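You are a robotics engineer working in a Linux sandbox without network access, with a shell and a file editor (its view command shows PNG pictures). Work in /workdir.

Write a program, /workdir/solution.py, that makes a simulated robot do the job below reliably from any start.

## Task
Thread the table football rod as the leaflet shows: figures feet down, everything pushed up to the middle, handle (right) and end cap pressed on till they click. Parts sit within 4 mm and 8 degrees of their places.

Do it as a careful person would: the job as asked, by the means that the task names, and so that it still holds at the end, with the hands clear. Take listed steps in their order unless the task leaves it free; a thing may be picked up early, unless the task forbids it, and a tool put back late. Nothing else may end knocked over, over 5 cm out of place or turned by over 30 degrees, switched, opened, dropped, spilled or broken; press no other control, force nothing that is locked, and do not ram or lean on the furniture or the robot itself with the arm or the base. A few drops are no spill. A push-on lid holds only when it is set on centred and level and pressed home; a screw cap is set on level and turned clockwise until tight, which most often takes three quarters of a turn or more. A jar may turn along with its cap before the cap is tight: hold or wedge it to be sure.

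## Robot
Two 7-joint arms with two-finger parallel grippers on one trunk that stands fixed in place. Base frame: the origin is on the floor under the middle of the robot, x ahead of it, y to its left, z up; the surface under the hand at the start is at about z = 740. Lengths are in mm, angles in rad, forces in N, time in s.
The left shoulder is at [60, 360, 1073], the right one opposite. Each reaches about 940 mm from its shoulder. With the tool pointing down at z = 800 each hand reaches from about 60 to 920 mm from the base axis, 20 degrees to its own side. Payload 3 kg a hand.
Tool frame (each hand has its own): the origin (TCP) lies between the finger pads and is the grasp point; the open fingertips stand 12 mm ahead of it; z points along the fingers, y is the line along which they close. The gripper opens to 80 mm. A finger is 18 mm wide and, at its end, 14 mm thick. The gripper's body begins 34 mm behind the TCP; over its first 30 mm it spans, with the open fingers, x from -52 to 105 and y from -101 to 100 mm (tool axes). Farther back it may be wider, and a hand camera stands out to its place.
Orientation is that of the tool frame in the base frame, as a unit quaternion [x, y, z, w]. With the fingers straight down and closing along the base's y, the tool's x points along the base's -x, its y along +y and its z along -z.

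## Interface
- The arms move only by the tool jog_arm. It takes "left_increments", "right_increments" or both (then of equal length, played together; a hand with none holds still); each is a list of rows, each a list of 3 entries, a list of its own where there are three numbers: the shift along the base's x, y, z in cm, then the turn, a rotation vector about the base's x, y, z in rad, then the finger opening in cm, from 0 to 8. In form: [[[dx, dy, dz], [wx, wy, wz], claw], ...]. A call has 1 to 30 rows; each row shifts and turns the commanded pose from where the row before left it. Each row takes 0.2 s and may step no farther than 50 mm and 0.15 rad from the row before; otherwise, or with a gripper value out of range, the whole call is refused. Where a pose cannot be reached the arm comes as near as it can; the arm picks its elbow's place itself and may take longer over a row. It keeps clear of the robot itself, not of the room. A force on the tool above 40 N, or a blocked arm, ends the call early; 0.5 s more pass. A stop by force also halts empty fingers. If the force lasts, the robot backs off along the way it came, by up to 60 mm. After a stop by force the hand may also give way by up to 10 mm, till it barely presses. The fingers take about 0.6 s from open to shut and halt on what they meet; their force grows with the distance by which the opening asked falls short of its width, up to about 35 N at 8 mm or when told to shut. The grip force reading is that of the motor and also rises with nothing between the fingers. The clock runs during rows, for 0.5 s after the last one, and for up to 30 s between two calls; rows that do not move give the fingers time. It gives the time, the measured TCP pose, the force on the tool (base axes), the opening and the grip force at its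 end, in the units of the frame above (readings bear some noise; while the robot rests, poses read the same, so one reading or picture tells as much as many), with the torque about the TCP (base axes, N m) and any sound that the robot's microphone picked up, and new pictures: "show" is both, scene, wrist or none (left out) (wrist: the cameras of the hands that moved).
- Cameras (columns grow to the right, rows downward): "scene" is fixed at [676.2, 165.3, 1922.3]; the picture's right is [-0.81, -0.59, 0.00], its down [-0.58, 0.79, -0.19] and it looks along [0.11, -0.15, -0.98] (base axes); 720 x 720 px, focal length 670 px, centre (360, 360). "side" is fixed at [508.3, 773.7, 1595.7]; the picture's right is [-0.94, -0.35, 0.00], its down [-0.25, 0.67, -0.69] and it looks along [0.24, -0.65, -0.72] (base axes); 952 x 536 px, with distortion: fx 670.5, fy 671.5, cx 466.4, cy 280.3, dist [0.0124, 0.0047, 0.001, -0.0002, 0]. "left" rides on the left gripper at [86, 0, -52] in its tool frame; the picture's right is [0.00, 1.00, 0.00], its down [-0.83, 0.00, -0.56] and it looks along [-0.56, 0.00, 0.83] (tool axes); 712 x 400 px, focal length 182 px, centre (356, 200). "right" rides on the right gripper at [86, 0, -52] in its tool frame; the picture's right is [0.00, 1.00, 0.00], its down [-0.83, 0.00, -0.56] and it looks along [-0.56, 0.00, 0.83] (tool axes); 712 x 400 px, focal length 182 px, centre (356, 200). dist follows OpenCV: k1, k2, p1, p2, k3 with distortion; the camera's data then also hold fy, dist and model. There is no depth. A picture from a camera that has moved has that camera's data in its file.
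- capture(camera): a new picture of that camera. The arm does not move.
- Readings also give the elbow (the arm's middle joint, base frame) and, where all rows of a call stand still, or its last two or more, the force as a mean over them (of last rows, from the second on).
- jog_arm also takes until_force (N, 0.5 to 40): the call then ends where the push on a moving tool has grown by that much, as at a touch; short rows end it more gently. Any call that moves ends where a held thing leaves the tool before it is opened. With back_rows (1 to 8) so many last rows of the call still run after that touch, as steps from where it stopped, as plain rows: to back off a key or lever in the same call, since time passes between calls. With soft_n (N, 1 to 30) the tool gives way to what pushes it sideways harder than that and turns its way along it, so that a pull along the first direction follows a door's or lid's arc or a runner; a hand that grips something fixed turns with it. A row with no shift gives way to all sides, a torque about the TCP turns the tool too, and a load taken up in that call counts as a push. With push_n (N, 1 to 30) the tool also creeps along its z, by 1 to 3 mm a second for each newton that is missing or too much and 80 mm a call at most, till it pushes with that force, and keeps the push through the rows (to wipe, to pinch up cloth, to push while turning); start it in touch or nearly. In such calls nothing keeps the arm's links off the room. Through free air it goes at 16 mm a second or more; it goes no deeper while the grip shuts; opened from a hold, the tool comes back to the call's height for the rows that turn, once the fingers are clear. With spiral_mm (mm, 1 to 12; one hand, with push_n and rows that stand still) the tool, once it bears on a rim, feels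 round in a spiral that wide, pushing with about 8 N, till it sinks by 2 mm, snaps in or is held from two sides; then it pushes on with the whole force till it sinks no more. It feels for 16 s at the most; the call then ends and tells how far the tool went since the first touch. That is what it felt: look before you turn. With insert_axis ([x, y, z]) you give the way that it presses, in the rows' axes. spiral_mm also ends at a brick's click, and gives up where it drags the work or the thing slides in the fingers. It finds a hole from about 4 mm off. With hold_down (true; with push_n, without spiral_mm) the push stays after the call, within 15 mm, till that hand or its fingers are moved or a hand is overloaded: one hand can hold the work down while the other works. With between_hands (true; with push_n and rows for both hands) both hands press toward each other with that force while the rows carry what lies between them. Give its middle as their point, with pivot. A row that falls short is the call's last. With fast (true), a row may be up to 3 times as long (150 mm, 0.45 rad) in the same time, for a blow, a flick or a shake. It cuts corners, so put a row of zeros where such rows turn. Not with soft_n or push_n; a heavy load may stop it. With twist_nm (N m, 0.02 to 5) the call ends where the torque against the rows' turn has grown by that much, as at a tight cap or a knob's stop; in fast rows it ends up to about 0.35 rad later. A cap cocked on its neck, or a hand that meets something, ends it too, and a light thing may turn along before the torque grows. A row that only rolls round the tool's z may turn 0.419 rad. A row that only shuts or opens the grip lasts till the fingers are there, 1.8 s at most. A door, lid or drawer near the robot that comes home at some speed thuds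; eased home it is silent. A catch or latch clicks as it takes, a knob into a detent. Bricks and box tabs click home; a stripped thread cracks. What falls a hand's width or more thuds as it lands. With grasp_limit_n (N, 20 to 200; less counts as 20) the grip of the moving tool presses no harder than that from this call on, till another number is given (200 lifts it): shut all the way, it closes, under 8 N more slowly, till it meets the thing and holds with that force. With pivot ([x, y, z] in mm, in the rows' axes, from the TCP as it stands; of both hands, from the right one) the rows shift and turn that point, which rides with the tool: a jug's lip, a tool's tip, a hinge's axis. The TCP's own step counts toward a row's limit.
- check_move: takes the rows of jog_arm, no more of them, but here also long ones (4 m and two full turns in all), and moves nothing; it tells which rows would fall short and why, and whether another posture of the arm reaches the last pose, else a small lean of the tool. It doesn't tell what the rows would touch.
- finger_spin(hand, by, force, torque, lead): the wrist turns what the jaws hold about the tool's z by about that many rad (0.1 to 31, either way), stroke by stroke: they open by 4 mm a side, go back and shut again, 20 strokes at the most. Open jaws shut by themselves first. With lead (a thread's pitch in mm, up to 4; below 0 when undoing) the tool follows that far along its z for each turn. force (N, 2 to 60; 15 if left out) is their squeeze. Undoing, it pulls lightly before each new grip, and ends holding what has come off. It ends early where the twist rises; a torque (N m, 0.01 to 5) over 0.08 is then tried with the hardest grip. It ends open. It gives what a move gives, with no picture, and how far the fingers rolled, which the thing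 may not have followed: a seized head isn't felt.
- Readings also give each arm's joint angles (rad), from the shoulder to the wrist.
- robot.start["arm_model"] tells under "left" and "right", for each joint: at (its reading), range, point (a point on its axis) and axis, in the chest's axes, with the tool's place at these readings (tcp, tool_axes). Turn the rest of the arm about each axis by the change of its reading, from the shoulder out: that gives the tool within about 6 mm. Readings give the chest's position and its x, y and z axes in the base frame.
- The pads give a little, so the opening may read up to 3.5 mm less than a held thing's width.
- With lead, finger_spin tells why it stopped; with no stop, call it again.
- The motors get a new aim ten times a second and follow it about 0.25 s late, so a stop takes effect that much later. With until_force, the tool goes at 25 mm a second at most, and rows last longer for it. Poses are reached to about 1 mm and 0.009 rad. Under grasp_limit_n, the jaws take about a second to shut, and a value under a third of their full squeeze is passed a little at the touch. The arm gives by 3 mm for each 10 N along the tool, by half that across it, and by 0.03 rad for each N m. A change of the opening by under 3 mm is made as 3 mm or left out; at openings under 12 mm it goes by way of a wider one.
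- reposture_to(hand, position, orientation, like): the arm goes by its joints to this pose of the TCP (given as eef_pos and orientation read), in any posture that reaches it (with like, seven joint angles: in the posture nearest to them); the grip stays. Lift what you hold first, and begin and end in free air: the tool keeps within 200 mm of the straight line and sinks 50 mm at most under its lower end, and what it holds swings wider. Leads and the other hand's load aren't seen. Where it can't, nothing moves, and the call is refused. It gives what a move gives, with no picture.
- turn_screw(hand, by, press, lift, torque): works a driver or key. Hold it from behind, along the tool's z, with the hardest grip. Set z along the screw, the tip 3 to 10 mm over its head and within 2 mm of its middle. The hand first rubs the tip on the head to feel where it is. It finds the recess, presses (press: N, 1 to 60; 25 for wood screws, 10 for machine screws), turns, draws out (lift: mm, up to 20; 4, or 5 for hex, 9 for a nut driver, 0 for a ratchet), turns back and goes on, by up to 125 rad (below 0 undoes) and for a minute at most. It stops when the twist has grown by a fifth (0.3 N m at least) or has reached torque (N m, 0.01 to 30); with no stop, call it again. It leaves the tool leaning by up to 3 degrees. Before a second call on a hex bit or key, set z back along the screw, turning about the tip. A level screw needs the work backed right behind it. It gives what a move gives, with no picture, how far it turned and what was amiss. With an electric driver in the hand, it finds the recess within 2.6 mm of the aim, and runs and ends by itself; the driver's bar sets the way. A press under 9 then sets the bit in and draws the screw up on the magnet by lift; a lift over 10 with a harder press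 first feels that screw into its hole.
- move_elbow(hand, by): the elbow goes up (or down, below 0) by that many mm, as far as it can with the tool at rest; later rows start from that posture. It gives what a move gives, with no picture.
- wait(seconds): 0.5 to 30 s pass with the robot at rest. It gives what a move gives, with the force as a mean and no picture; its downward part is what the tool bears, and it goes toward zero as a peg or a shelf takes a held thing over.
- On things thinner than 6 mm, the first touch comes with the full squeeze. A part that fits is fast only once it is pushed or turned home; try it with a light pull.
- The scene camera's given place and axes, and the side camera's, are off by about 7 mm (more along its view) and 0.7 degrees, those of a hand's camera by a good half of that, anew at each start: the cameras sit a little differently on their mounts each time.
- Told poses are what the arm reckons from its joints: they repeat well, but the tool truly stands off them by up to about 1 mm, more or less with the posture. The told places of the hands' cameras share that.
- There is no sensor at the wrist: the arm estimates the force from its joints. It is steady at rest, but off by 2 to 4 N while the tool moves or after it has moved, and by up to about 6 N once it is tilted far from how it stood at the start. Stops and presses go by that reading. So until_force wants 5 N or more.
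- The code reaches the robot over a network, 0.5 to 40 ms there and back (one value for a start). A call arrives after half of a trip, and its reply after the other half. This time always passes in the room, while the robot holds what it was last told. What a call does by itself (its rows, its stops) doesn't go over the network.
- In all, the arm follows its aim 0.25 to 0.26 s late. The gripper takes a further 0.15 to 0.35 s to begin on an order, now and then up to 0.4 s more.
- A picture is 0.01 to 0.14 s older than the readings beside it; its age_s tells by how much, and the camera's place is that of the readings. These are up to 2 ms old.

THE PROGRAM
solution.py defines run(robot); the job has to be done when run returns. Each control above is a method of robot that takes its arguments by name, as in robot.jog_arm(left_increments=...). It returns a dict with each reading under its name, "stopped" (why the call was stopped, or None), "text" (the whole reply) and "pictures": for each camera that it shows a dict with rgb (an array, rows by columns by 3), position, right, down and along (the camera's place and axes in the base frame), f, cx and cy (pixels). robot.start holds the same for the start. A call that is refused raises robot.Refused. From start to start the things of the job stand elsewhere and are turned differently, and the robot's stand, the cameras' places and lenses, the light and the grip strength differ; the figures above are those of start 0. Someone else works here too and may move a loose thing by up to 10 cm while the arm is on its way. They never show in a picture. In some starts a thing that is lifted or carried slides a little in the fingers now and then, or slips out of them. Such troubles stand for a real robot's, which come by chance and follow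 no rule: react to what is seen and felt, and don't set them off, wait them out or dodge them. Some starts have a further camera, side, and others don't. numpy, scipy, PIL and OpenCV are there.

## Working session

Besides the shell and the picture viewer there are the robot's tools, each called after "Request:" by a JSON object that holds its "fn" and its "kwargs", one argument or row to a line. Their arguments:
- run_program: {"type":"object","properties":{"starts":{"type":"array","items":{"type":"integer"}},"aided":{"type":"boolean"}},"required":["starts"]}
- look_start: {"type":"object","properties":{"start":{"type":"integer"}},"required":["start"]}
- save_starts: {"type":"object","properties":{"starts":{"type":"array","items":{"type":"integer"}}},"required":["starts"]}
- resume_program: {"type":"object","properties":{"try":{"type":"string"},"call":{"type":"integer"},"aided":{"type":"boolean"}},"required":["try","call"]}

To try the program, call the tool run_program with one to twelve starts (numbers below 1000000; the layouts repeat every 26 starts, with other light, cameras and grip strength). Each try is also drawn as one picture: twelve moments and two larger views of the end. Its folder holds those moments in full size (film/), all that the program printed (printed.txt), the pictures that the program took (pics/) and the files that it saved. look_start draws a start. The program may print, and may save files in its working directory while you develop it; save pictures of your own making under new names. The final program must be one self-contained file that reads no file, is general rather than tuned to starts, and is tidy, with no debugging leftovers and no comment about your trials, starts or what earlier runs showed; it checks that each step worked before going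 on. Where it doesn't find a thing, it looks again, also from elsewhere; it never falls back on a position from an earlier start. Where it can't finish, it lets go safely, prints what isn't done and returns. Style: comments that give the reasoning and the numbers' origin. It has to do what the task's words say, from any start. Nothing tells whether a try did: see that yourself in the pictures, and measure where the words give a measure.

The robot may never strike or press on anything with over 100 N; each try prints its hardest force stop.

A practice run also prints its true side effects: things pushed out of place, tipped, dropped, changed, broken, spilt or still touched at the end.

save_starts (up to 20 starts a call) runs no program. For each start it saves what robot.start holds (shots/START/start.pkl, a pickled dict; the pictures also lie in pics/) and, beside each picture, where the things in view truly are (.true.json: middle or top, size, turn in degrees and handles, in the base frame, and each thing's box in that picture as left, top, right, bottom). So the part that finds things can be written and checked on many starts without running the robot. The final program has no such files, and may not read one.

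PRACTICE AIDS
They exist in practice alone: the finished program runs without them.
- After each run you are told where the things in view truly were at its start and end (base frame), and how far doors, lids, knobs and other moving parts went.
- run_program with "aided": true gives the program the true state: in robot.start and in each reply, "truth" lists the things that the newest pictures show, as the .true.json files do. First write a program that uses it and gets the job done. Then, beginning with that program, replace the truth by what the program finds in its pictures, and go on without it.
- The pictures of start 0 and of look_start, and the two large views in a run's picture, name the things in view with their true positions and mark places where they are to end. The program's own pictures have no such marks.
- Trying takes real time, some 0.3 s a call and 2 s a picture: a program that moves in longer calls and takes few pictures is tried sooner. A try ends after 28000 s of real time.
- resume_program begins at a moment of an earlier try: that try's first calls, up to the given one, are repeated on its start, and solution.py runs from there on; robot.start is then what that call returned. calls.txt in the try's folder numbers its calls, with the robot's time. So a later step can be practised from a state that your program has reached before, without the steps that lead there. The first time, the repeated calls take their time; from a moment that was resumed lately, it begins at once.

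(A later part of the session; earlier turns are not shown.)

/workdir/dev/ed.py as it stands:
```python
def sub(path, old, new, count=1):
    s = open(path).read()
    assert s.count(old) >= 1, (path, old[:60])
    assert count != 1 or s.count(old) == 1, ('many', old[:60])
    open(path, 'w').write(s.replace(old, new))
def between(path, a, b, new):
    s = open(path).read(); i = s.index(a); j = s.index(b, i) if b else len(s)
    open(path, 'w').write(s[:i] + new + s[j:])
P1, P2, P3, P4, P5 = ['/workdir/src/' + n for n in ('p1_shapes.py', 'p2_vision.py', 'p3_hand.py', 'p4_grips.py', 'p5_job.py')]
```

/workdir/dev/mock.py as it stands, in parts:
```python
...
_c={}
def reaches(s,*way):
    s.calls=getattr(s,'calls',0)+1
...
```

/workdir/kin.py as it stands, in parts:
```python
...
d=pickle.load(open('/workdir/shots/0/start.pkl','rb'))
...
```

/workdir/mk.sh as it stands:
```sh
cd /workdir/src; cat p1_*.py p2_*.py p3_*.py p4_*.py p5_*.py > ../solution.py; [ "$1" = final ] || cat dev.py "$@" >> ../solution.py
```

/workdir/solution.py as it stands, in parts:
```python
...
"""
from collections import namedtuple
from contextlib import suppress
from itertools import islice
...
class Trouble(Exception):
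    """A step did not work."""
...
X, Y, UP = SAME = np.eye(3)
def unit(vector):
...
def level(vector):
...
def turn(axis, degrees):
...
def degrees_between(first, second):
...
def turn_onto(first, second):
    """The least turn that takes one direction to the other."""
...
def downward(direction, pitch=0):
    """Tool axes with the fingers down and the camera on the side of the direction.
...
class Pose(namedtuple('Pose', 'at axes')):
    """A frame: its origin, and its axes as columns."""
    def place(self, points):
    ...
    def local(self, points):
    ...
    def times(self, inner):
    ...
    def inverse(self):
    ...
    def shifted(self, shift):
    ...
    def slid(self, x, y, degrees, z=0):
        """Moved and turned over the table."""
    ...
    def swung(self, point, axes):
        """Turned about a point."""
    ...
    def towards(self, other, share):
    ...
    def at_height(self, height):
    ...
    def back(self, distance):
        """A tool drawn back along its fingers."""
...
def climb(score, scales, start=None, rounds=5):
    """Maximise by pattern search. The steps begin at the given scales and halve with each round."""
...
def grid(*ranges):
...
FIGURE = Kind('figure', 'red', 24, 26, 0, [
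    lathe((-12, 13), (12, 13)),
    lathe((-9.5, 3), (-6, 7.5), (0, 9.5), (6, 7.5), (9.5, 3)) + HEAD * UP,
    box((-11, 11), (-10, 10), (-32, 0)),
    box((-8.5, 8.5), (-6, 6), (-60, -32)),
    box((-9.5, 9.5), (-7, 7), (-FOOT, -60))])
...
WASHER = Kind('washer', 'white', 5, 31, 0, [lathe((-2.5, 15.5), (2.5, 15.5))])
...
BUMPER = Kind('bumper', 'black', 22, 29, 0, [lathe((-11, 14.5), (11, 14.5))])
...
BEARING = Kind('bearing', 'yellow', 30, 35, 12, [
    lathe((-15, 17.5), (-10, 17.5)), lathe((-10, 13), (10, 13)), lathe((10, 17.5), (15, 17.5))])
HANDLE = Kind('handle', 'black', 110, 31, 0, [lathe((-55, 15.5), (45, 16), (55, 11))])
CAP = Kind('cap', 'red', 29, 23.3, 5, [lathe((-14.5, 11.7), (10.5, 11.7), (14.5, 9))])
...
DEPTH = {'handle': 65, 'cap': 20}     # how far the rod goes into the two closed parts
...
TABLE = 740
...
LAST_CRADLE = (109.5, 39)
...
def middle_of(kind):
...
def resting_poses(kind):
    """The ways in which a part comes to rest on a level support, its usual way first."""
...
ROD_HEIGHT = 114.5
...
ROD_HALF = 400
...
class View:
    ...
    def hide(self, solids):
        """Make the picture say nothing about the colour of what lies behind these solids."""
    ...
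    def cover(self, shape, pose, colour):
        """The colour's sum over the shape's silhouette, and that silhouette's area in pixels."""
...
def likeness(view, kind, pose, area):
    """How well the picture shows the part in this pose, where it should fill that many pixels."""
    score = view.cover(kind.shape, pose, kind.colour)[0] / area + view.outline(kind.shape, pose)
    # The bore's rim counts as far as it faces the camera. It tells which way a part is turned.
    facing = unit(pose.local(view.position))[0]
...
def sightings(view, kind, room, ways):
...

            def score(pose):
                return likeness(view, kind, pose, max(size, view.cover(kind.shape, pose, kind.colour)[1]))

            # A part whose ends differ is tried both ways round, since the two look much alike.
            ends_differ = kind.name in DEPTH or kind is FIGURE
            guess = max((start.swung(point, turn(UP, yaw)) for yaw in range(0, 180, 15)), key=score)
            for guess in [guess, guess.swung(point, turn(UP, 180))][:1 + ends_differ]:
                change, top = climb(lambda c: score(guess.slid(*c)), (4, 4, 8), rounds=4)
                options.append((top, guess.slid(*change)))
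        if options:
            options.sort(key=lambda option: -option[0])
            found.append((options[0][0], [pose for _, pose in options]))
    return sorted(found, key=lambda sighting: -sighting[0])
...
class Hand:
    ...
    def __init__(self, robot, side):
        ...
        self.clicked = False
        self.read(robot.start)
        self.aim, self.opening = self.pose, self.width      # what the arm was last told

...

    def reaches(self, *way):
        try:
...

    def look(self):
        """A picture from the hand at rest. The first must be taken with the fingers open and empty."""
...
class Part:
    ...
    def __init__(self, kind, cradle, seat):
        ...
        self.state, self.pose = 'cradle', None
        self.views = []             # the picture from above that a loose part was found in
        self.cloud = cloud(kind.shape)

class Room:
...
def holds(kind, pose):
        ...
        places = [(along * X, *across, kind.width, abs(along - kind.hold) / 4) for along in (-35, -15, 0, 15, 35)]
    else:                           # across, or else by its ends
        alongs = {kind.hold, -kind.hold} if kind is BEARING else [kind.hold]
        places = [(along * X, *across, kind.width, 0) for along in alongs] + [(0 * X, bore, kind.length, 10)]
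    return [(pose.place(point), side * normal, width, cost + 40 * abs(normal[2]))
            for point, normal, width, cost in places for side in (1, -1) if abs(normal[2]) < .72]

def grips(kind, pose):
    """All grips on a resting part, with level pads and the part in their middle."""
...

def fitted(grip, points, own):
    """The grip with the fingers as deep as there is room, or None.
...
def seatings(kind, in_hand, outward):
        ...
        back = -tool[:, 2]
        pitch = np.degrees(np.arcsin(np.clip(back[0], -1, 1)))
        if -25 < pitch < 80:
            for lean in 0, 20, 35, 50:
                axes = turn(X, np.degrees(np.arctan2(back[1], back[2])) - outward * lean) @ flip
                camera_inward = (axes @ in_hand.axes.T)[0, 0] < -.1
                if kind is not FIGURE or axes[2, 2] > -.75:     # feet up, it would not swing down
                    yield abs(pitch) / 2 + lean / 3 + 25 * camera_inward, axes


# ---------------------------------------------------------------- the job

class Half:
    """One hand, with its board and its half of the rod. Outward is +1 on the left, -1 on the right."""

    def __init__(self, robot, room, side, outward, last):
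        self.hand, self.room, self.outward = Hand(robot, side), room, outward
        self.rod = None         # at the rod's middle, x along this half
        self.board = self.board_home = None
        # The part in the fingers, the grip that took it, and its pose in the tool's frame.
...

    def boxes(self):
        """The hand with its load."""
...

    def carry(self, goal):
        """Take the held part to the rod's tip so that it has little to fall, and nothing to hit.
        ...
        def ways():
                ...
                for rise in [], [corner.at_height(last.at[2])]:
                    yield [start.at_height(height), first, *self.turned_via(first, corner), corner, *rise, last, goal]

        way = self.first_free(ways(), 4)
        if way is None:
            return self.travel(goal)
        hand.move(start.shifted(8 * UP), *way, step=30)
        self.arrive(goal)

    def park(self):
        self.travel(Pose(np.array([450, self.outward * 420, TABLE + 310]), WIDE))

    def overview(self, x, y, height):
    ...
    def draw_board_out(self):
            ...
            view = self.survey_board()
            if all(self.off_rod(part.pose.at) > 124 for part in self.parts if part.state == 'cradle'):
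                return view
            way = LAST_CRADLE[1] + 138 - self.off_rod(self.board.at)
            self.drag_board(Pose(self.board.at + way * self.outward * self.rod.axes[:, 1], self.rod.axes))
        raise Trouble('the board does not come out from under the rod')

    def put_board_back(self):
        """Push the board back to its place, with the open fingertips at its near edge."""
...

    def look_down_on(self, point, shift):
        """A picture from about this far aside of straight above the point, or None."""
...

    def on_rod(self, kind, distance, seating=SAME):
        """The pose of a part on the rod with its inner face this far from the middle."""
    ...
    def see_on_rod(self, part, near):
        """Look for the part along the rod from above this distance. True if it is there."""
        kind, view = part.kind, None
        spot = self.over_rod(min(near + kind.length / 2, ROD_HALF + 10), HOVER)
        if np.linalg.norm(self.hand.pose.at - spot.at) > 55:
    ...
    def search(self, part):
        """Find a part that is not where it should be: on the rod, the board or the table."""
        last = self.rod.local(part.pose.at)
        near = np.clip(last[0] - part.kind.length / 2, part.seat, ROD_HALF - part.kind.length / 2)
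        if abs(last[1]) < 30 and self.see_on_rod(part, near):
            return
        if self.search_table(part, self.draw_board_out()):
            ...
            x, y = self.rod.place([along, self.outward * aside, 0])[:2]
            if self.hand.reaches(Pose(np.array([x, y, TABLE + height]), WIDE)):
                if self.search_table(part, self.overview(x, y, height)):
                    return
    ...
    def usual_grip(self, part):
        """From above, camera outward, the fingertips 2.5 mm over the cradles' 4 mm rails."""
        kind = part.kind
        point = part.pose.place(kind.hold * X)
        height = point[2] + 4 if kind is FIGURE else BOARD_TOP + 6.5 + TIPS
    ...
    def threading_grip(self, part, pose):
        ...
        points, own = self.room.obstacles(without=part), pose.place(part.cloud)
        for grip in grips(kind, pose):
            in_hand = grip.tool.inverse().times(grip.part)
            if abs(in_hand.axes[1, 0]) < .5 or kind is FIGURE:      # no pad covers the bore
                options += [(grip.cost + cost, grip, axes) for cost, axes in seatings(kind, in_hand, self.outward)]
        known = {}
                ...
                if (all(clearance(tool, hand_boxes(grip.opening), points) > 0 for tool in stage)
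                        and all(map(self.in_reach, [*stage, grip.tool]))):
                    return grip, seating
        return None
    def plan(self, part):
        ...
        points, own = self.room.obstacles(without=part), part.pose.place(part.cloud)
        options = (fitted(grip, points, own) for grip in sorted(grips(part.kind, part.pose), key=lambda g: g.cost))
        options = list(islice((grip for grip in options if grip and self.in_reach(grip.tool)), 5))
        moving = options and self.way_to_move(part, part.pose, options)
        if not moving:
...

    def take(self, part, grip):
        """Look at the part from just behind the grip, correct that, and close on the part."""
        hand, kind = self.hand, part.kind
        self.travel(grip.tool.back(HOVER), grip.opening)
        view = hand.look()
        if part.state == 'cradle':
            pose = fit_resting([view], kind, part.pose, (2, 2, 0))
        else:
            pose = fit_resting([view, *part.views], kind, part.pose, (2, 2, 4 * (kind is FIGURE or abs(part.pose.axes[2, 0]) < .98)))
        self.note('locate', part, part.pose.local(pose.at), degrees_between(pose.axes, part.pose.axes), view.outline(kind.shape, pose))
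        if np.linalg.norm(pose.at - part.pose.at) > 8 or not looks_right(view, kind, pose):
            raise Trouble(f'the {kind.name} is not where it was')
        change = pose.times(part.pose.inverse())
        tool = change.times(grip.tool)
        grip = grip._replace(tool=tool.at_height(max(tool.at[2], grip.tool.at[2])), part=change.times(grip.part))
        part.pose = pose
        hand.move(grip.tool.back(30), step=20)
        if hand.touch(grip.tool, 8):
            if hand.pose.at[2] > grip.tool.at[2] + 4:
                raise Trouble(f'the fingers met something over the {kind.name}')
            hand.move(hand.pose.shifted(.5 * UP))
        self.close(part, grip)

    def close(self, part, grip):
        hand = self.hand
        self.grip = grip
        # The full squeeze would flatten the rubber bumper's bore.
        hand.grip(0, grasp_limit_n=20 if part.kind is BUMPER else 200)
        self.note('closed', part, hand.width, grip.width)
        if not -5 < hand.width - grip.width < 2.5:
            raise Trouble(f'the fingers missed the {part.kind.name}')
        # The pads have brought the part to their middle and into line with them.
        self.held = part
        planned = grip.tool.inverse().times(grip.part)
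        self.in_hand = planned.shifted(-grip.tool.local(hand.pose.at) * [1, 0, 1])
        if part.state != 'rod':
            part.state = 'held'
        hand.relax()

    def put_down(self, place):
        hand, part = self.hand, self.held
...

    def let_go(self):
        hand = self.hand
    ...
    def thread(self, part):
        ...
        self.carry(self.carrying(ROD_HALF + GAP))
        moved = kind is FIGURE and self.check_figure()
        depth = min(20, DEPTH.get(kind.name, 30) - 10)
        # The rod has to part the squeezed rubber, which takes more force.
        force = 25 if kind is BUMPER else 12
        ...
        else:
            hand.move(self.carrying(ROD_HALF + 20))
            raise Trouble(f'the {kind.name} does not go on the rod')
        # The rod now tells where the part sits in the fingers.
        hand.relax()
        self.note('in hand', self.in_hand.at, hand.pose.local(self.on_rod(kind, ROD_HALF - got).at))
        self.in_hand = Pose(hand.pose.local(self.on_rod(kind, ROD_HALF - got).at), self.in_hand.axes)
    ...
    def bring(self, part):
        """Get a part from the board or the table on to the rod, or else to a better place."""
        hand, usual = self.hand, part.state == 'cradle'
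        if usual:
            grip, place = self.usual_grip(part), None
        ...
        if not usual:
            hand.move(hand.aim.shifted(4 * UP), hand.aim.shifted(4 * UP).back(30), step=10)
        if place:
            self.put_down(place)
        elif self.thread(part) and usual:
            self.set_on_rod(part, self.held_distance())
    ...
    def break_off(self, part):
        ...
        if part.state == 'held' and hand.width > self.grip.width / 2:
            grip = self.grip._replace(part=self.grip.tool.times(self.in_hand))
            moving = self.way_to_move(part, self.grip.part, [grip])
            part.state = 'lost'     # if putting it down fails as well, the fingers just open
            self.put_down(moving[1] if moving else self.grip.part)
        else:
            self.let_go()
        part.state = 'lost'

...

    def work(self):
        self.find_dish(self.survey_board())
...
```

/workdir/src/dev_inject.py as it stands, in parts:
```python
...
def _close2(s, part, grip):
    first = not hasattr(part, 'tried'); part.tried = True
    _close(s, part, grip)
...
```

```bash
cd /workdir; cat > dev/e30.py <<'EOF'
exec(open('/workdir/dev/ed.py').read())
sub(P1, "from collections import namedtuple\n", "import re\nfrom collections import namedtuple\n")

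# ---- vision
sub(P2, """    score = view.cover(kind.shape, pose, kind.colour)[0] / area + view.outline(kind.shape, pose)
""", """    total, own = view.cover(kind.shape, pose, kind.colour)
    score = total / max(area, own) + view.outline(kind.shape, pose)
""")
sub(P2, """            def score(pose):
                return likeness(view, kind, pose, max(size, view.cover(kind.shape, pose, kind.colour)[1]))

            # A part whose ends differ is tried both ways round, since the two look much alike.
            ends_differ = kind.name in DEPTH or kind is FIGURE
            guess = max((start.swung(point, turn(UP, yaw)) for yaw in range(0, 180, 15)), key=score)
            for guess in [guess, guess.swung(point, turn(UP, 180))][:1 + ends_differ]:
                change, top = climb(lambda c: score(guess.slid(*c)), (4, 4, 8), rounds=4)
""", """            def score(pose):
                return likeness(view, kind, pose, size)

            # Ends that differ still look much alike, and so do a standing figure's front and side.
            twins = (0, 180) if kind.name in DEPTH or kind is FIGURE else (0,)
            if kind is FIGURE and way.axes[2, 2] > .9:
                twins = (0, 90)
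            best = max((start.swung(point, turn(UP, yaw)) for yaw in range(0, 180, 15)), key=score)
            for yaw in twins:
                guess = best.swung(point, turn(UP, yaw))
                change, top = climb(lambda c: score(guess.slid(*c)), (4, 4, 8), rounds=4)
""")

# ---- hand
sub(P3, """        self.read(robot.start)
""", """        self.first_posture = robot.start[side + '_joint angles']
        self.read(robot.start)
""")
between(P3, "    def reaches(self, *way):", "    def look(self):", '''    def reaches(self, *way, slack=0):
        """Whether the arm can follow the poses, with its fingers or wrist at most slack mm off."""
        try:
            text = self.robot.check_move(**self.rows([self.aim, *way]))['text']
        except self.robot.Refused:
            return False
        errors = re.findall(r'short by ([\\d.]+) mm and ([\\d.]+) rad', text)
        worst = max([float(mm) + 150 * float(rad) for mm, rad in errors], default=np.inf)
        return 'short' not in text or worst < slack

    def reposture(self, pose):
        """Go to the pose by the joints, into a posture like the one that the arm began in."""
        try:
            self.read(self.robot.reposture_to(
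                hand=self.side, position=list(pose.at), like=self.first_posture,
                orientation=list(Rotation.from_matrix(pose.axes).as_quat())))
        except self.robot.Refused as refusal:
            raise Trouble('the arm cannot change its posture') from refusal
        self.settle()

''')
sub(P3, """        self.views = []             # the picture from above that a loose part was found in
""", """        self.views = []             # the picture from above that it was last found in
        self.tried = []             # the tool's poses in all grips on it so far
        self.on_tip = False         # whether, if lost, it may be on the rod
""")

# ---- grips
sub(P4, """    else:                           # across, or else by its ends
        alongs = {kind.hold, -kind.hold} if kind is BEARING else [kind.hold]
        places = [(along * X, *across, kind.width, 0) for along in alongs] + [(0 * X, bore, kind.length, 10)]
""", """    else:                           # across, or else by its ends, or else from rim to rim
        alongs = {kind.hold, -kind.hold} if kind is BEARING else [kind.hold]
        places = [(along * X, *across, kind.width, 0) for along in alongs] + [(0 * X, bore, kind.length, 10)]
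        for degrees in 22, 45, 68, -22, -45, -68:
            span = abs(turn(UP, degrees)[0, :2]) @ [kind.width, kind.length]
            places.append((0 * X, turn(UP, degrees) @ across[0], span, 35))
""")
between(P4, "def grips(kind, pose):", "def fitted(", '''def lies_flat(kind, pose):
    """A washer on its face, which leaves the pads only its 5 mm rim."""
    return kind is WASHER and abs(pose.axes[2, 0]) > .7


def grips(part, pose):
    """All grips on the part resting in this pose, with level pads and the part in their middle."""
    kind = part.kind
    pitch_cost = 2 if lies_flat(kind, pose) else .5
    for point, normal, width, cost in holds(kind, pose):
        # A part that is longer than the pads are wide may be taken askew, and they turn it.
        long = kind.length > 2 * PAD + 20 and abs(pose.axes[2, 0]) < .7 and width == kind.width
        for skew in (0, -20, 20, -40, 40) if long or kind is FIGURE else (0,):
            closing, angle = turn(UP, skew) @ unit(level(normal)), np.radians(abs(skew))
            lined_up = pose.swung(point, turn_onto(normal, closing))
            opening = width / np.cos(angle) + 2 * PAD * np.tan(angle) + 14 * abs(normal[2])
            for pitch, play in grid((0, 12, 24, -12, -22, -32, -40), (16, 9)):
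                tool = Pose(point, downward(np.cross(UP, closing), pitch)).back(PAD_MIDDLE)
                wrist = abs(heading(tool.axes))
                # A grip that has been tried on this spot has failed, so others come first.
                tries = sum(np.linalg.norm(tool.at - other.at) < 12 and degrees_between(tool.axes, other.axes) < 9
                            for other in part.tried)
                if wrist < 130:
                    strain = pitch_cost * abs(pitch) + 1.5 * abs(skew) + 16 - play + wrist / 30
                    yield Grip(tool, lined_up, width, opening + play, cost + strain + 30 * tries)


''')
between(P4, "        pitch = np.degrees(np.arcsin(np.clip(back[0], -1, 1)))", None, '''        pitch = np.degrees(np.arcsin(np.clip(back[0], -1, 1)))
        # A hand that lies along the rod has its camera on top instead of its wrist.
        top = tool[:, 0] if pitch > 80 else back
        if pitch > -25:
            for lean in 0, 20, 35, 50:
                axes = turn(X, np.degrees(np.arctan2(top[1], top[2])) - outward * lean) @ flip
                camera_inward = (axes @ in_hand.axes.T)[0, 0] < -.1 and pitch < 80
                if kind is not FIGURE or axes[2, 2] > -.75:     # feet up, it would not swing down
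                    yield abs(pitch) / 2 + lean / 3 + 25 * camera_inward, axes
''')

# ---- job: getting about
between(P5, "    def boxes(self):", "    def carry(self, goal):", '''    def gap(self, tool, points):
        """The least distance from the hand in this pose, or from its load, to the points."""
        least = clearance(tool, hand_boxes(max(self.hand.opening, self.hand.width)), points)
        if self.held:
            load = [(solid.min(0), solid.max(0)) for solid in self.held.kind.shape]
            least = min(least, clearance(tool.times(self.in_hand), load, points))
        return least

    def first_free(self, ways, margin):
        """The first of the ways that keeps the margin all along, without repeated poses."""
        points = self.room.obstacles()

        def steps(first, second):
            return np.linalg.norm(second.at - first.at) / 8 + degrees_between(first.axes, second.axes) / 3.5

        for way in ways:
            way = way[:1] + [pose for before, pose in zip(way, way[1:]) if steps(before, pose) > .01]
            if all(self.gap(first.towards(second, share), points) > margin
                   for first, second in zip(way, way[1:])
                   for share in np.linspace(0, 1, int(steps(first, second)) + 2)):
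                return way
        return None

    @staticmethod
    def across(first, last):
        """From one pose to another within the wrist's range: upright, and if need be by way of WIDE."""
        ends = [Pose(pose.at, turn_onto(pose.axes[:, 2], -UP) @ pose.axes) for pose in (first, last)]
        turned = abs(heading(ends[0].axes) - heading(ends[1].axes))
        way = [first, last]
        if turned > 20:
            way[1:1] = [end for end, pose in zip(ends, way) if pose.axes[2, 2] > -.75]
        if turned > 150:
            way.insert(1 + (first.axes[2, 2] > -.75), Pose((first.at + last.at) / 2, WIDE))
        return way

    def route(self, goal):
        """The lowest way to the pose that keeps clear: up, along and across the rod, down."""
        start, points = self.hand.aim, self.room.obstacles()
        margin = min(8, self.gap(start, points) - 1, self.gap(goal, points) - 1)

        def ways():
            lowest = max(start.at[2], goal.at[2])
            for height in [lowest, *[h for h in TABLE + np.arange(130, 330, 20) if h > lowest + 5]]:
                yield [start, *self.across(start.at_height(height), goal.at_height(height)), goal]
                # Under the rod, the hand has to go in and out from the robot's side.
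                for aside in 40, 90:
                    out, back_in = start.shifted(-aside * X), goal.shifted(-aside * X)
                    for lead, tail in ([start, out], [goal]), ([start], [back_in, goal]):
                        yield [*lead, *self.across(lead[-1].at_height(height), tail[0].at_height(height)), *tail]

        way = self.first_free(ways(), max(margin, 0))
        if way is None:
            # The hand stands nearer to something than it should: leave upward, and come from high up.
            way = self.first_free([[*self.across(start.at_height(HIGH), goal.at_height(HIGH)), goal]], 0)
        if way is None:
            raise Trouble('there is no free way')
        return way[1:] if len(way) > 1 and way[0] is start else way

    def travel(self, goal, opening=None):
        hand = self.hand
        if opening is not None:
            hand.opening = opening
        way = self.route(goal)
        if not hand.reaches(*way, slack=10):
            # A joint has run into its stop. High over the table the arm can unwind.
            self.note('UNWIND', hand.aim, goal)
            hand.move(*self.route(hand.aim.shifted(-90 * X).at_height(HIGH)))
            hand.reposture(self.parked)
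            way = self.route(goal)
            if not hand.reaches(*way, slack=10):
                raise Trouble('the arm does not reach there')
        hand.move(*way, step=30 if self.held else 40, rest=1)
        self.arrive(goal)

    def arrive(self, goal):
        self.hand.settle()
        if np.linalg.norm(self.hand.pose.at - goal.at) > 12:
            raise Trouble('the arm did not get there')

''')
sub(P5, """        self.rod = None         # at the rod's middle, x along this half
""", """        self.parked = Pose(np.array([450, outward * 420, HIGH]), WIDE)
        self.rod = None         # at the rod's middle, x along this half
""")
sub(P5, """class Half:
""", """HIGH = TABLE + 310      # the hand is clear of everything here, the leaflets too


class Half:
""")
sub(P5, """                    yield [start.at_height(height), first, *self.turned_via(first, corner), corner, *rise, last, goal]

        way = self.first_free(ways(), 4)
        if way is None:
            return self.travel(goal)
        hand.move(start.shifted(8 * UP), *way, step=30)
        self.arrive(goal)

    def park(self):
        self.travel(Pose(np.array([450, self.outward * 420, TABLE + 310]), WIDE))
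""", """                    yield [start.at_height(height), *self.across(first, corner), *rise, last, goal]

        way = self.first_free(ways(), 4)
        if way and hand.reaches(*way, slack=10):
            hand.move(start.shifted(8 * UP), *way, step=30)
            self.arrive(goal)
        else:
            self.note('NO CARRY', way is None)
            self.travel(goal)

    def park(self):
        self.travel(self.parked)
""")
sub(P5, """            if all(self.off_rod(part.pose.at) > 124 for part in self.parts if part.state == 'cradle'):
                return view
            way = LAST_CRADLE[1] + 138 - self.off_rod(self.board.at)
""", """            way = LAST_CRADLE[1] + 138 - self.off_rod(self.board.at)
            cradles = [part.pose.at for part in self.parts if part.state == 'cradle']
            if way > -25 and all(self.off_rod(point) > 124 for point in cradles):
                return view
""")

# ---- job: looking
between(P5, "    def look_down_on(self, point, shift):", "    def on_rod(self, kind", '''    def look_down_on(self, kind, point, nearer=0, aside=0):
        """A close picture of a part at the point, from this much nearer the robot and aside, or None."""
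        hand, points = self.hand, self.room.obstacles()
        # The picture ends 14 degrees behind the camera's plumb line, and must hold the whole part.
        nearer += .375 * np.ptp(np.vstack(kind.shape), axis=0).max()
        # The fingers have to pass over a figure that has landed on its feet.
        lowest = 185 if kind is FIGURE else 130
        for farther, height in (0, 130), (0, 165), (40, 165), (0, 200), (60, 200), (120, 200):
            height = max(height, lowest)
            camera = level(point) + [-nearer - farther, aside, TABLE + height]
            tool = Pose(camera - WIDE @ hand.mount, WIDE)
            # The rod must not stand between the camera and the point.
            past_rod = camera + (point - camera) * (height - ROD_HEIGHT) / height
            hidden = abs(self.off_rod(past_rod)) < 18 and self.rod.local(past_rod)[0] < ROD_HALF + 10
            if not hidden and clearance(tool, hand_boxes(80), points) > 10 and self.in_reach(tool):
                self.travel(tool, 80)
                view = hand.look()
                view.hide(self.hand_solids() + self.room.solids())
                return view
        return None

    def search_table(self, part, view):
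        """Look closely at what may be the part in the view. True if it was."""
        kind, room, ways = part.kind, self.room, resting_poses(part.kind)
        view.hide(self.hand_solids() + room.solids())
        for score, (seen, *_) in sightings(view, kind, room, ways)[:3]:
            self.note('sighting', part, seen, score)
            above = score > .3 and self.look_down_on(kind, seen.place(middle_of(kind)))
            near = [poses for _, poses in (sightings(above, kind, room, ways) if above else [])
                    if np.linalg.norm(level(poses[0].at - seen.at)) < 60]
            if not near:
                continue
            middle, guesses = near[0][0].place(middle_of(kind)), near[0]
            if kind.name in DEPTH:
                # Its ends look much alike, but a part that has hardly moved has not turned round.
                guesses = [guess for guess in guesses if guess.axes[:, 0] @ part.pose.axes[:, 0] > .7
                           and np.linalg.norm(level(guess.at - part.pose.at)) < .6 * kind.length] or guesses
            views = [above, *filter(None, [self.look_down_on(kind, middle, 35, aside) for aside in (80, -80)])]
            pose, top = fit_loose(views, kind, guesses)
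            self.note('close', part, pose, top, [looks_right(view, kind, pose) for view in views])
            if np.mean([looks_right(view, kind, pose) for view in views]) >= .5:
                self.set_found(part, pose)
                part.views = [above]
                return True
        return False

    def set_found(self, part, pose):
        """Note where a part lies: loose, or just as it should in its cradle."""
        cradle = self.board.times(part.cradle)
        lined_up = pose.axes[:, 0] @ cradle.axes[:, 0]
        if part.kind.name not in DEPTH:
            lined_up = abs(lined_up)
        if part.kind is FIGURE:
            lined_up = min(lined_up, pose.axes[2, 2])
        if np.linalg.norm(pose.at - cradle.at) < 6 and lined_up > .98:
            part.state, part.pose = 'cradle', Pose(level(pose.at) + cradle.at[2] * UP, cradle.axes)
        else:
            part.state, part.pose = 'loose', pose

''')
sub(P5, "        kind, view = part.kind, None\n", "        kind = part.kind\n")
sub(P5, """        last = self.rod.local(part.pose.at)
        near = np.clip(last[0] - part.kind.length / 2, part.seat, ROD_HALF - part.kind.length / 2)
        if abs(last[1]) < 30 and self.see_on_rod(part, near):
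""", """        near = np.clip(self.distance(part), part.seat, ROD_HALF - part.kind.length / 2)
        if part.on_tip and self.see_on_rod(part, near):
""")
sub(P5, """            if self.hand.reaches(Pose(np.array([x, y, TABLE + height]), WIDE)):
""", """            if self.in_reach(Pose(np.array([x, y, TABLE + height]), WIDE)):
""")

# ---- job: planning and taking
sub(P5, """        for grip in grips(kind, pose):
            in_hand = grip.tool.inverse().times(grip.part)
            if abs(in_hand.axes[1, 0]) < .5 or kind is FIGURE:      # no pad covers the bore
""", """        for grip in grips(part, pose):
            in_hand = grip.tool.inverse().times(grip.part)
            if abs(in_hand.axes[1, 0]) < .1 or kind is FIGURE:      # no pad covers the bore
""")
sub(P5, """                        and all(map(self.in_reach, [*stage, grip.tool]))):
""", """                        and all(map(self.in_reach, [*stage, grip.tool, grip.tool.back(HOVER)]))):
""")
sub(P5, """        options = (fitted(grip, points, own) for grip in sorted(grips(part.kind, part.pose), key=lambda g: g.cost))
        options = list(islice((grip for grip in options if grip and self.in_reach(grip.tool)), 5))
""", """        options = (fitted(grip, points, own) for grip in sorted(grips(part, part.pose), key=lambda g: g.cost))
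        options = list(islice((grip for grip in options
                               if grip and self.in_reach(grip.tool) and self.in_reach(grip.tool.back(HOVER))), 5))
""")
between(P5, "    def take(self, part, grip):", "    def let_go(self):", '''    def take(self, part, grip):
        """Look at the part from just behind the grip, correct that, and close on the part."""
        hand, kind = self.hand, part.kind
        part.tried.append(grip.tool)
        self.travel(grip.tool.back(HOVER), grip.opening)
        view = hand.look()
        if part.state == 'cradle':
            pose = fit_resting([view], kind, part.pose, (2, 2, 0))
        else:
            turns = kind is FIGURE or abs(part.pose.axes[2, 0]) < .98
            pose = fit_resting([view, *part.views], kind, part.pose, (2, 2, 4 * turns))
        self.note('locate', part, part.pose.local(pose.at), degrees_between(pose.axes, part.pose.axes), view.outline(kind.shape, pose))
        if np.linalg.norm(pose.at - part.pose.at) > 8 or not looks_right(view, kind, pose):
            if not part.views:
                raise Trouble(f'the {kind.name} is not where it was')
            pose = part.pose    # it has just been seen from three sides, and the fingers will tell
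        change = pose.times(part.pose.inverse())
        tool = change.times(grip.tool)
        grip = grip._replace(tool=tool.at_height(max(tool.at[2], grip.tool.at[2])), part=change.times(grip.part))
        part.pose = pose
        hand.move(grip.tool.back(30), step=20)
        # Round a flat washer the fingertips feel for the support, to get all of its rim.
        if hand.touch(grip.tool.shifted(-5 * UP * lies_flat(kind, pose)), 8):
            if hand.pose.at[2] > grip.tool.at[2] + 4:
                raise Trouble(f'the fingers met something over the {kind.name}')
            hand.move(hand.pose.shifted(.5 * UP))
        self.close(part, grip)

    def close(self, part, grip):
        hand, kind = self.hand, part.kind
        self.grip, part.on_tip = grip, False
        # The full squeeze would flatten the rubber bumper's bore.
        hand.grip(0, grasp_limit_n=20 if kind is BUMPER else 200)
        self.note('closed', part, hand.width, grip.width)
        if not -5 < hand.width - grip.width < 2.5:
            raise Trouble(f'the fingers missed the {kind.name}')
        # The pads have brought the part to their middle and into line with them.
        self.held, part.on_tip = part, part.state == 'rod'
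        planned = grip.tool.inverse().times(grip.part)
        self.in_hand = planned.shifted(-grip.tool.local(hand.pose.at) * [1, 0, 1])
        hand.relax()
        if part.state != 'rod':
            part.state = 'held'
            # A figure's hub reads over 25 across, and 24 from end to end.
            if kind is FIGURE and grip.width == FIGURE.width and hand.width < 24.6:
                self.in_hand = self.in_hand.times(Pose(0 * X, turn(UP, 90)))
                raise Trouble('the pads cover the bore')

    def put_down(self, place):
        """Set the held part down, feeling round for the cradle's opening if it stops on the rim."""
        hand, part = self.hand, self.held
        tool = place.times(self.in_hand.inverse())
        self.travel(tool.back(40))
        for index, shift in enumerate([0 * X, 3 * X, -3 * X, 3 * Y, -3 * Y, 0 * X]):
            if index:
                hand.move(hand.aim.shifted(3 * UP), tool.shifted(shift).at_height(hand.aim.at[2] + 3))
            hand.touch(tool.shifted(shift - 2 * UP), 6)
            if hand.pose.at[2] < tool.at[2] + 5:
                break
        self.let_go()
        part.state, part.pose, part.on_tip = 'lost', place, False

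''')
sub(P5, """        moved = kind is FIGURE and self.check_figure()
""", """        moved = kind is FIGURE and self.check_figure()
        part.on_tip = True
""")
sub(P5, """            hand.move(self.carrying(ROD_HALF + 20))
            raise Trouble(f'the {kind.name} does not go on the rod')
""", """            hand.move(self.carrying(ROD_HALF + 20))
            if kind.name in DEPTH:      # then it has its closed end to the rod
                self.in_hand = self.in_hand.times(Pose(0 * X, turn(UP, 180)))
            raise Trouble(f'the {kind.name} does not go on the rod')
""")
sub(P5, """        if place:
            self.put_down(place)
        elif""", """        if place:
            self.put_down(place)
        elif""")
sub(P5, """            grip = self.grip._replace(part=self.grip.tool.times(self.in_hand))
            moving = self.way_to_move(part, self.grip.part, [grip])
            part.state = 'lost'     # if putting it down fails as well, the fingers just open
            self.put_down(moving[1] if moving else self.grip.part)
""", """            grip = self.grip._replace(part=self.grip.tool.times(self.in_hand))
            moving = self.way_to_move(part, grip.part, [grip])
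            part.state = 'lost'     # if putting it down fails as well, the fingers just open
            if hand.pose.at[2] < grip.tool.at[2] + 10:
                self.lift()
            self.put_down(moving[1] if moving else grip.part)
""")
sub(P5, """            hand.move(hand.aim.shifted(4 * UP), hand.aim.shifted(4 * UP).back(30), step=10)
""", """            self.lift()
""")
sub(P5, """        hand, usual = self.hand, part.state == 'cradle'
        if usual:""", """        usual = part.state == 'cradle'
        if usual:""")
sub(P5, """    def put_down(self, place):""", """    def lift(self):
        \"\"\"Off the support, then back the way that the hand came.\"\"\"
        raised = self.hand.aim.shifted(4 * UP)
        self.hand.move(raised, raised.back(30), step=10)

    def put_down(self, place):""")

between(P5, "    def work(self):", None, '''    def prepare(self):
        """Make room for the hand and measure the rod. After a mishap, look at everything anew."""
        for again in False, True, True:
            try:
                if again:
                    self.hand.grip(50)
                    self.let_go()
                    self.survey_room()
                self.find_dish(self.survey_board())
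                self.draw_board_out()
                return self.feel_rod()
            except Trouble as trouble:
                self.note('TROUBLE prepare', repr(trouble)[:70])
                reason = trouble
        raise reason

    def assemble(self):
        self.prepare()
        for part in self.parts:
            self.fit(part)
        for part in self.parts:
            if part.kind is FIGURE:
                self.set_plumb(part)

    def work(self):
        """Do this half and tidy up, whatever happens. Returns what is left undone."""
        undone = []
        for step in self.assemble, self.put_board_back, self.park:
            try:
                step()
            except Trouble as trouble:
                undone.append(f'{self.hand.side} half: {trouble}')
                with suppress(Trouble):
                    self.break_off(self.held) if self.held else self.let_go()
        missing = [part.kind.name for part in self.parts if part.state != 'home']
        return undone + [f'not on the {self.hand.side} half: {", ".join(missing)}'] * bool(missing)


def run(robot):
    room = Room()
    right, left = Half(robot, room, 'right', -1, HANDLE), Half(robot, room, 'left', 1, CAP)
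    try:
        left.park()
        right.survey_room()
    except Trouble as trouble:
        print(f'Nothing is done: {trouble}.')
        return
    undone = right.work() + left.work()
    print('Not done: ' + '; '.join(undone) + '.' if undone else 'The rod is threaded.')
''')
EOF
python3 dev/e30.py && sed -i 's/def reaches(s,\*way):/def reaches(s,*way,slack=0):/' dev/mock.py && sed -i "s/first = not hasattr(part, 'tried'); part.tried = True/first = not hasattr(part, 'injected'); part.injected = True/" src/dev_inject.py && sh mk.sh && python3 -m pyflakes solution.py 2>&1 | head; (timeout 500 python3 dev/mock.py 1 24 > v/m1.txt & timeout 500 python3 dev/mock.py 2 24 > v/m2.txt; wait); cut -c1-150 v/m1.txt v/m2.txt
```

```text
python3.13: No module named pyflakes
r 4 spring mode 1 at [523.2 -11.1] yaw 99 head 105 pitch -22 w 21 op 37 dz 24.5 direct [ 0.   0.9 -0.4] 5.3s 27
l 7 bearing mode 0 at [481.4  60.5] yaw 93 head 87 pitch -0 w 35 op 51 dz 4.5 direct [ 0.  0. -1.] 0.4s 4
r 7 bearing mode 1 at [383.  39.] yaw 85 head 90 pitch -40 w 35 op 51 dz 15.4 direct [-0.   0.8 -0.6] 1.0s 4
l 1 tube mode 0 at [245.6  58.8] yaw -86 STUCK 8.7s 0
r 4 spring mode 0 at [295.3  81. ] yaw 63 head -23 pitch -0 w 21 op 59 dz 4.5 direct [ 0.  0. -1.] 0.7s 4
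l 6 bumper mode 0 at [384.   24.8] yaw 169 STUCK 0.9s 0
r 6 bumper mode 0 at [418.1 180.2] yaw 89 head -89 pitch -0 w 29 op 45 dz 4.5 direct [ 0.  0. -1.] 0.2s 3
l 0 figure mode 1 at [265.1 -28. ] yaw 99 STUCK 1.6s 0
r 7 bearing mode 1 at [360.4  24. ] yaw 52 STUCK 2.9s 0
l 7 bearing mode 0 at [484.1  26.1] yaw 50 head -50 pitch -0 w 35 op 51 dz 4.5 direct [ 0.  0. -1.] 0.4s 4
r 6 bumper mode 1 at [527.6  -9.4] yaw 142 head -30 pitch 12 w 29 op 45 dz 6.4 direct [ 0.   1.  -0.2] 11.4s 44
l 7 bearing mode 0 at [481.1 189.1] yaw 98 head 82 pitch -0 w 35 op 51 dz 4.5 direct [ 0.  0. -1.] 0.1s 2
r 6 bumper mode 1 at [272.  174.4] yaw 117 head 0 pitch -12 w 29 op 45 dz 6.4 direct [-0.   1.  -0.2] 0.2s 2
l 4 spring mode 0 at [327.5  35.5] yaw 99 STUCK 2.5s 0
r 5 washer mode 1 at [289.2  63.7] yaw 48 STUCK 3.8s 0
l 0 figure mode 2 at [538.7  15.7] yaw -154 head -26 pitch 24 w 26 op 42 dz 9.5 direct [ 0.2 -0.9 -0.3] 7.0s 23
r 1 tube mode 0 at [327.9  63.6] yaw 80 head 100 pitch -40 w 21 op 37 dz 7.0 direct [-0.   0.6 -0.8] 2.4s 4
l 1 tube mode 0 at [485.5 146.1] yaw -19 head 19 pitch -0 w 21 op 37 dz 6.9 direct [ 0.  0. -1.] 0.4s 4
r 5 washer mode 1 at [237.3   4.9] yaw -67 STUCK 3.5s 0
l 3 washer mode 1 at [226.2  81.9] yaw -132 head 0 pitch -0 w 31 op 47 dz 11.4 place [630.  130.  742.5] 9.3s 23
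r 8 handle mode 0 at [466.9  29.7] yaw 94 head 86 pitch -12 w 31 op 47 dz 7.0 direct [-0.  -0.2 -1. ] 0.6s 4
l 4 spring mode 1 at [528.1  58.4] yaw 125 head 60 pitch -32 w 21 op 37 dz 14.8 direct [ 0.2 -0.8 -0.5] 4.9s 30
r 1 tube mode 0 at [457.8  47.1] yaw 89 head -89 pitch -0 w 21 op 37 dz 4.5 direct [ 0.  0. -1.] 0.4s 4
l 3 washer mode 1 at [205.7  83.3] yaw 84 head 0 pitch -0 w 31 op 47 dz 11.4 place [630.  130.  742.5] 4.3s 7
r 7 bearing mode 1 at [263.9 -35.1] yaw 57 STUCK 3.1s 0
l 6 bumper mode 0 at [251.   66.8] yaw 95 head -5 pitch 12 w 22 op 38 dz 4.4 place [609.  437.5 762.5] 1.4s 11
r 5 washer mode 1 at [401.8 182.8] yaw 141 head 90 pitch -12 w 31 op 47 dz 12.1 direct [-0.   1.  -0.2] 2.9s 8
l 4 spring mode 0 at [482.   84.5] yaw 100 head 80 pitch -0 w 21 op 37 dz 4.5 direct [ 0.  0. -1.] 0.3s 3
r 5 washer mode 1 at [273.5 -22.8] yaw 73 STUCK 3.0s 0
l 4 spring mode 1 at [505.2 175.5] yaw 171 head 0 pitch -32 w 21 op 37 dz 14.8 direct [ 0.2 -0.8 -0.5] 3.5s 17
r 4 spring mode 1 at [460.4  59.9] yaw -118 head 0 pitch -12 w 21 op 37 dz 15.4 direct [ 0.   1.  -0.2] 0.6s 3
l 5 washer mode 1 at [353.2  81.9] yaw 91 head -15 pitch -0 w 31 op 47 dz 11.4 place [630.  580.  742.5] 10.1s 28
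r 4 spring mode 0 at [533.8  70.4] yaw -162 head -18 pitch -22 w 21 op 37 dz 7.4 direct [ 0.  -0.4 -0.9] 0.3s 4
l 6 bumper mode 1 at [349.8  31.6] yaw 87 STUCK 2.8s 0
r 1 tube mode 0 at [509.3 209.7] yaw -105 head -75 pitch -0 w 21 op 37 dz 4.5 direct [ 0.  0. -1.] 0.5s 4
l 8 cap mode 1 at [462.  -32.7] yaw -16 head 30 pitch 24 w 23.3 op 39 dz 9.6 direct [ 0.2 -0.9 -0.3] 6.9s 17
r 0 figure mode 2 at [409.  -26.7] yaw 43 STUCK 1.8s 0
l 8 cap mode 0 at [351.8 167.2] yaw 83 head 97 pitch -0 w 23.3 op 39 dz 6.9 direct [ 0.  0. -1.] 0.4s 4
r 3 washer mode 1 at [386.6  28.1] yaw -179 STUCK 3.0s 0
l 1 tube mode 0 at [520.9  16.1] yaw 101 head 79 pitch -0 w 21 op 37 dz 10.0 direct [ 0.  0. -1.] 0.5s 4
r 3 washer mode 1 at [229.6  76.9] yaw 90 head 0 pitch -0 w 31 op 47 dz 11.4 place [ 630.  -360.   742.5] 5.3s 7
l 3 washer mode 1 at [503.1  15.1] yaw -39 head -105 pitch -22 w 31 op 47 dz 13.5 direct [ 0.2 -0.9 -0.3] 1.3s 6
r 3 washer mode 1 at [288.2  64.1] yaw 54 STUCK 3.7s 0
l 2 figure mode 2 at [252.2  89.8] yaw 100 head 40 pitch 12 w 26 op 65 dz 12.1 place [630. 130. 752.] 7.4s 12
r 5 washer mode 1 at [450.5 188.2] yaw -110 head -90 pitch -12 w 31 op 47 dz 12.1 direct [-0.   1.  -0.2] 0.6s 2
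l 1 tube mode 0 at [280.7 -29.5] yaw 88 STUCK 6.2s 0
r 0 figure mode 2 at [296.4  81.6] yaw 79 STUCK 3.5s 0
l 6 bumper mode 1 at [320.7   1.4] yaw -115 STUCK 2.9s 0
```

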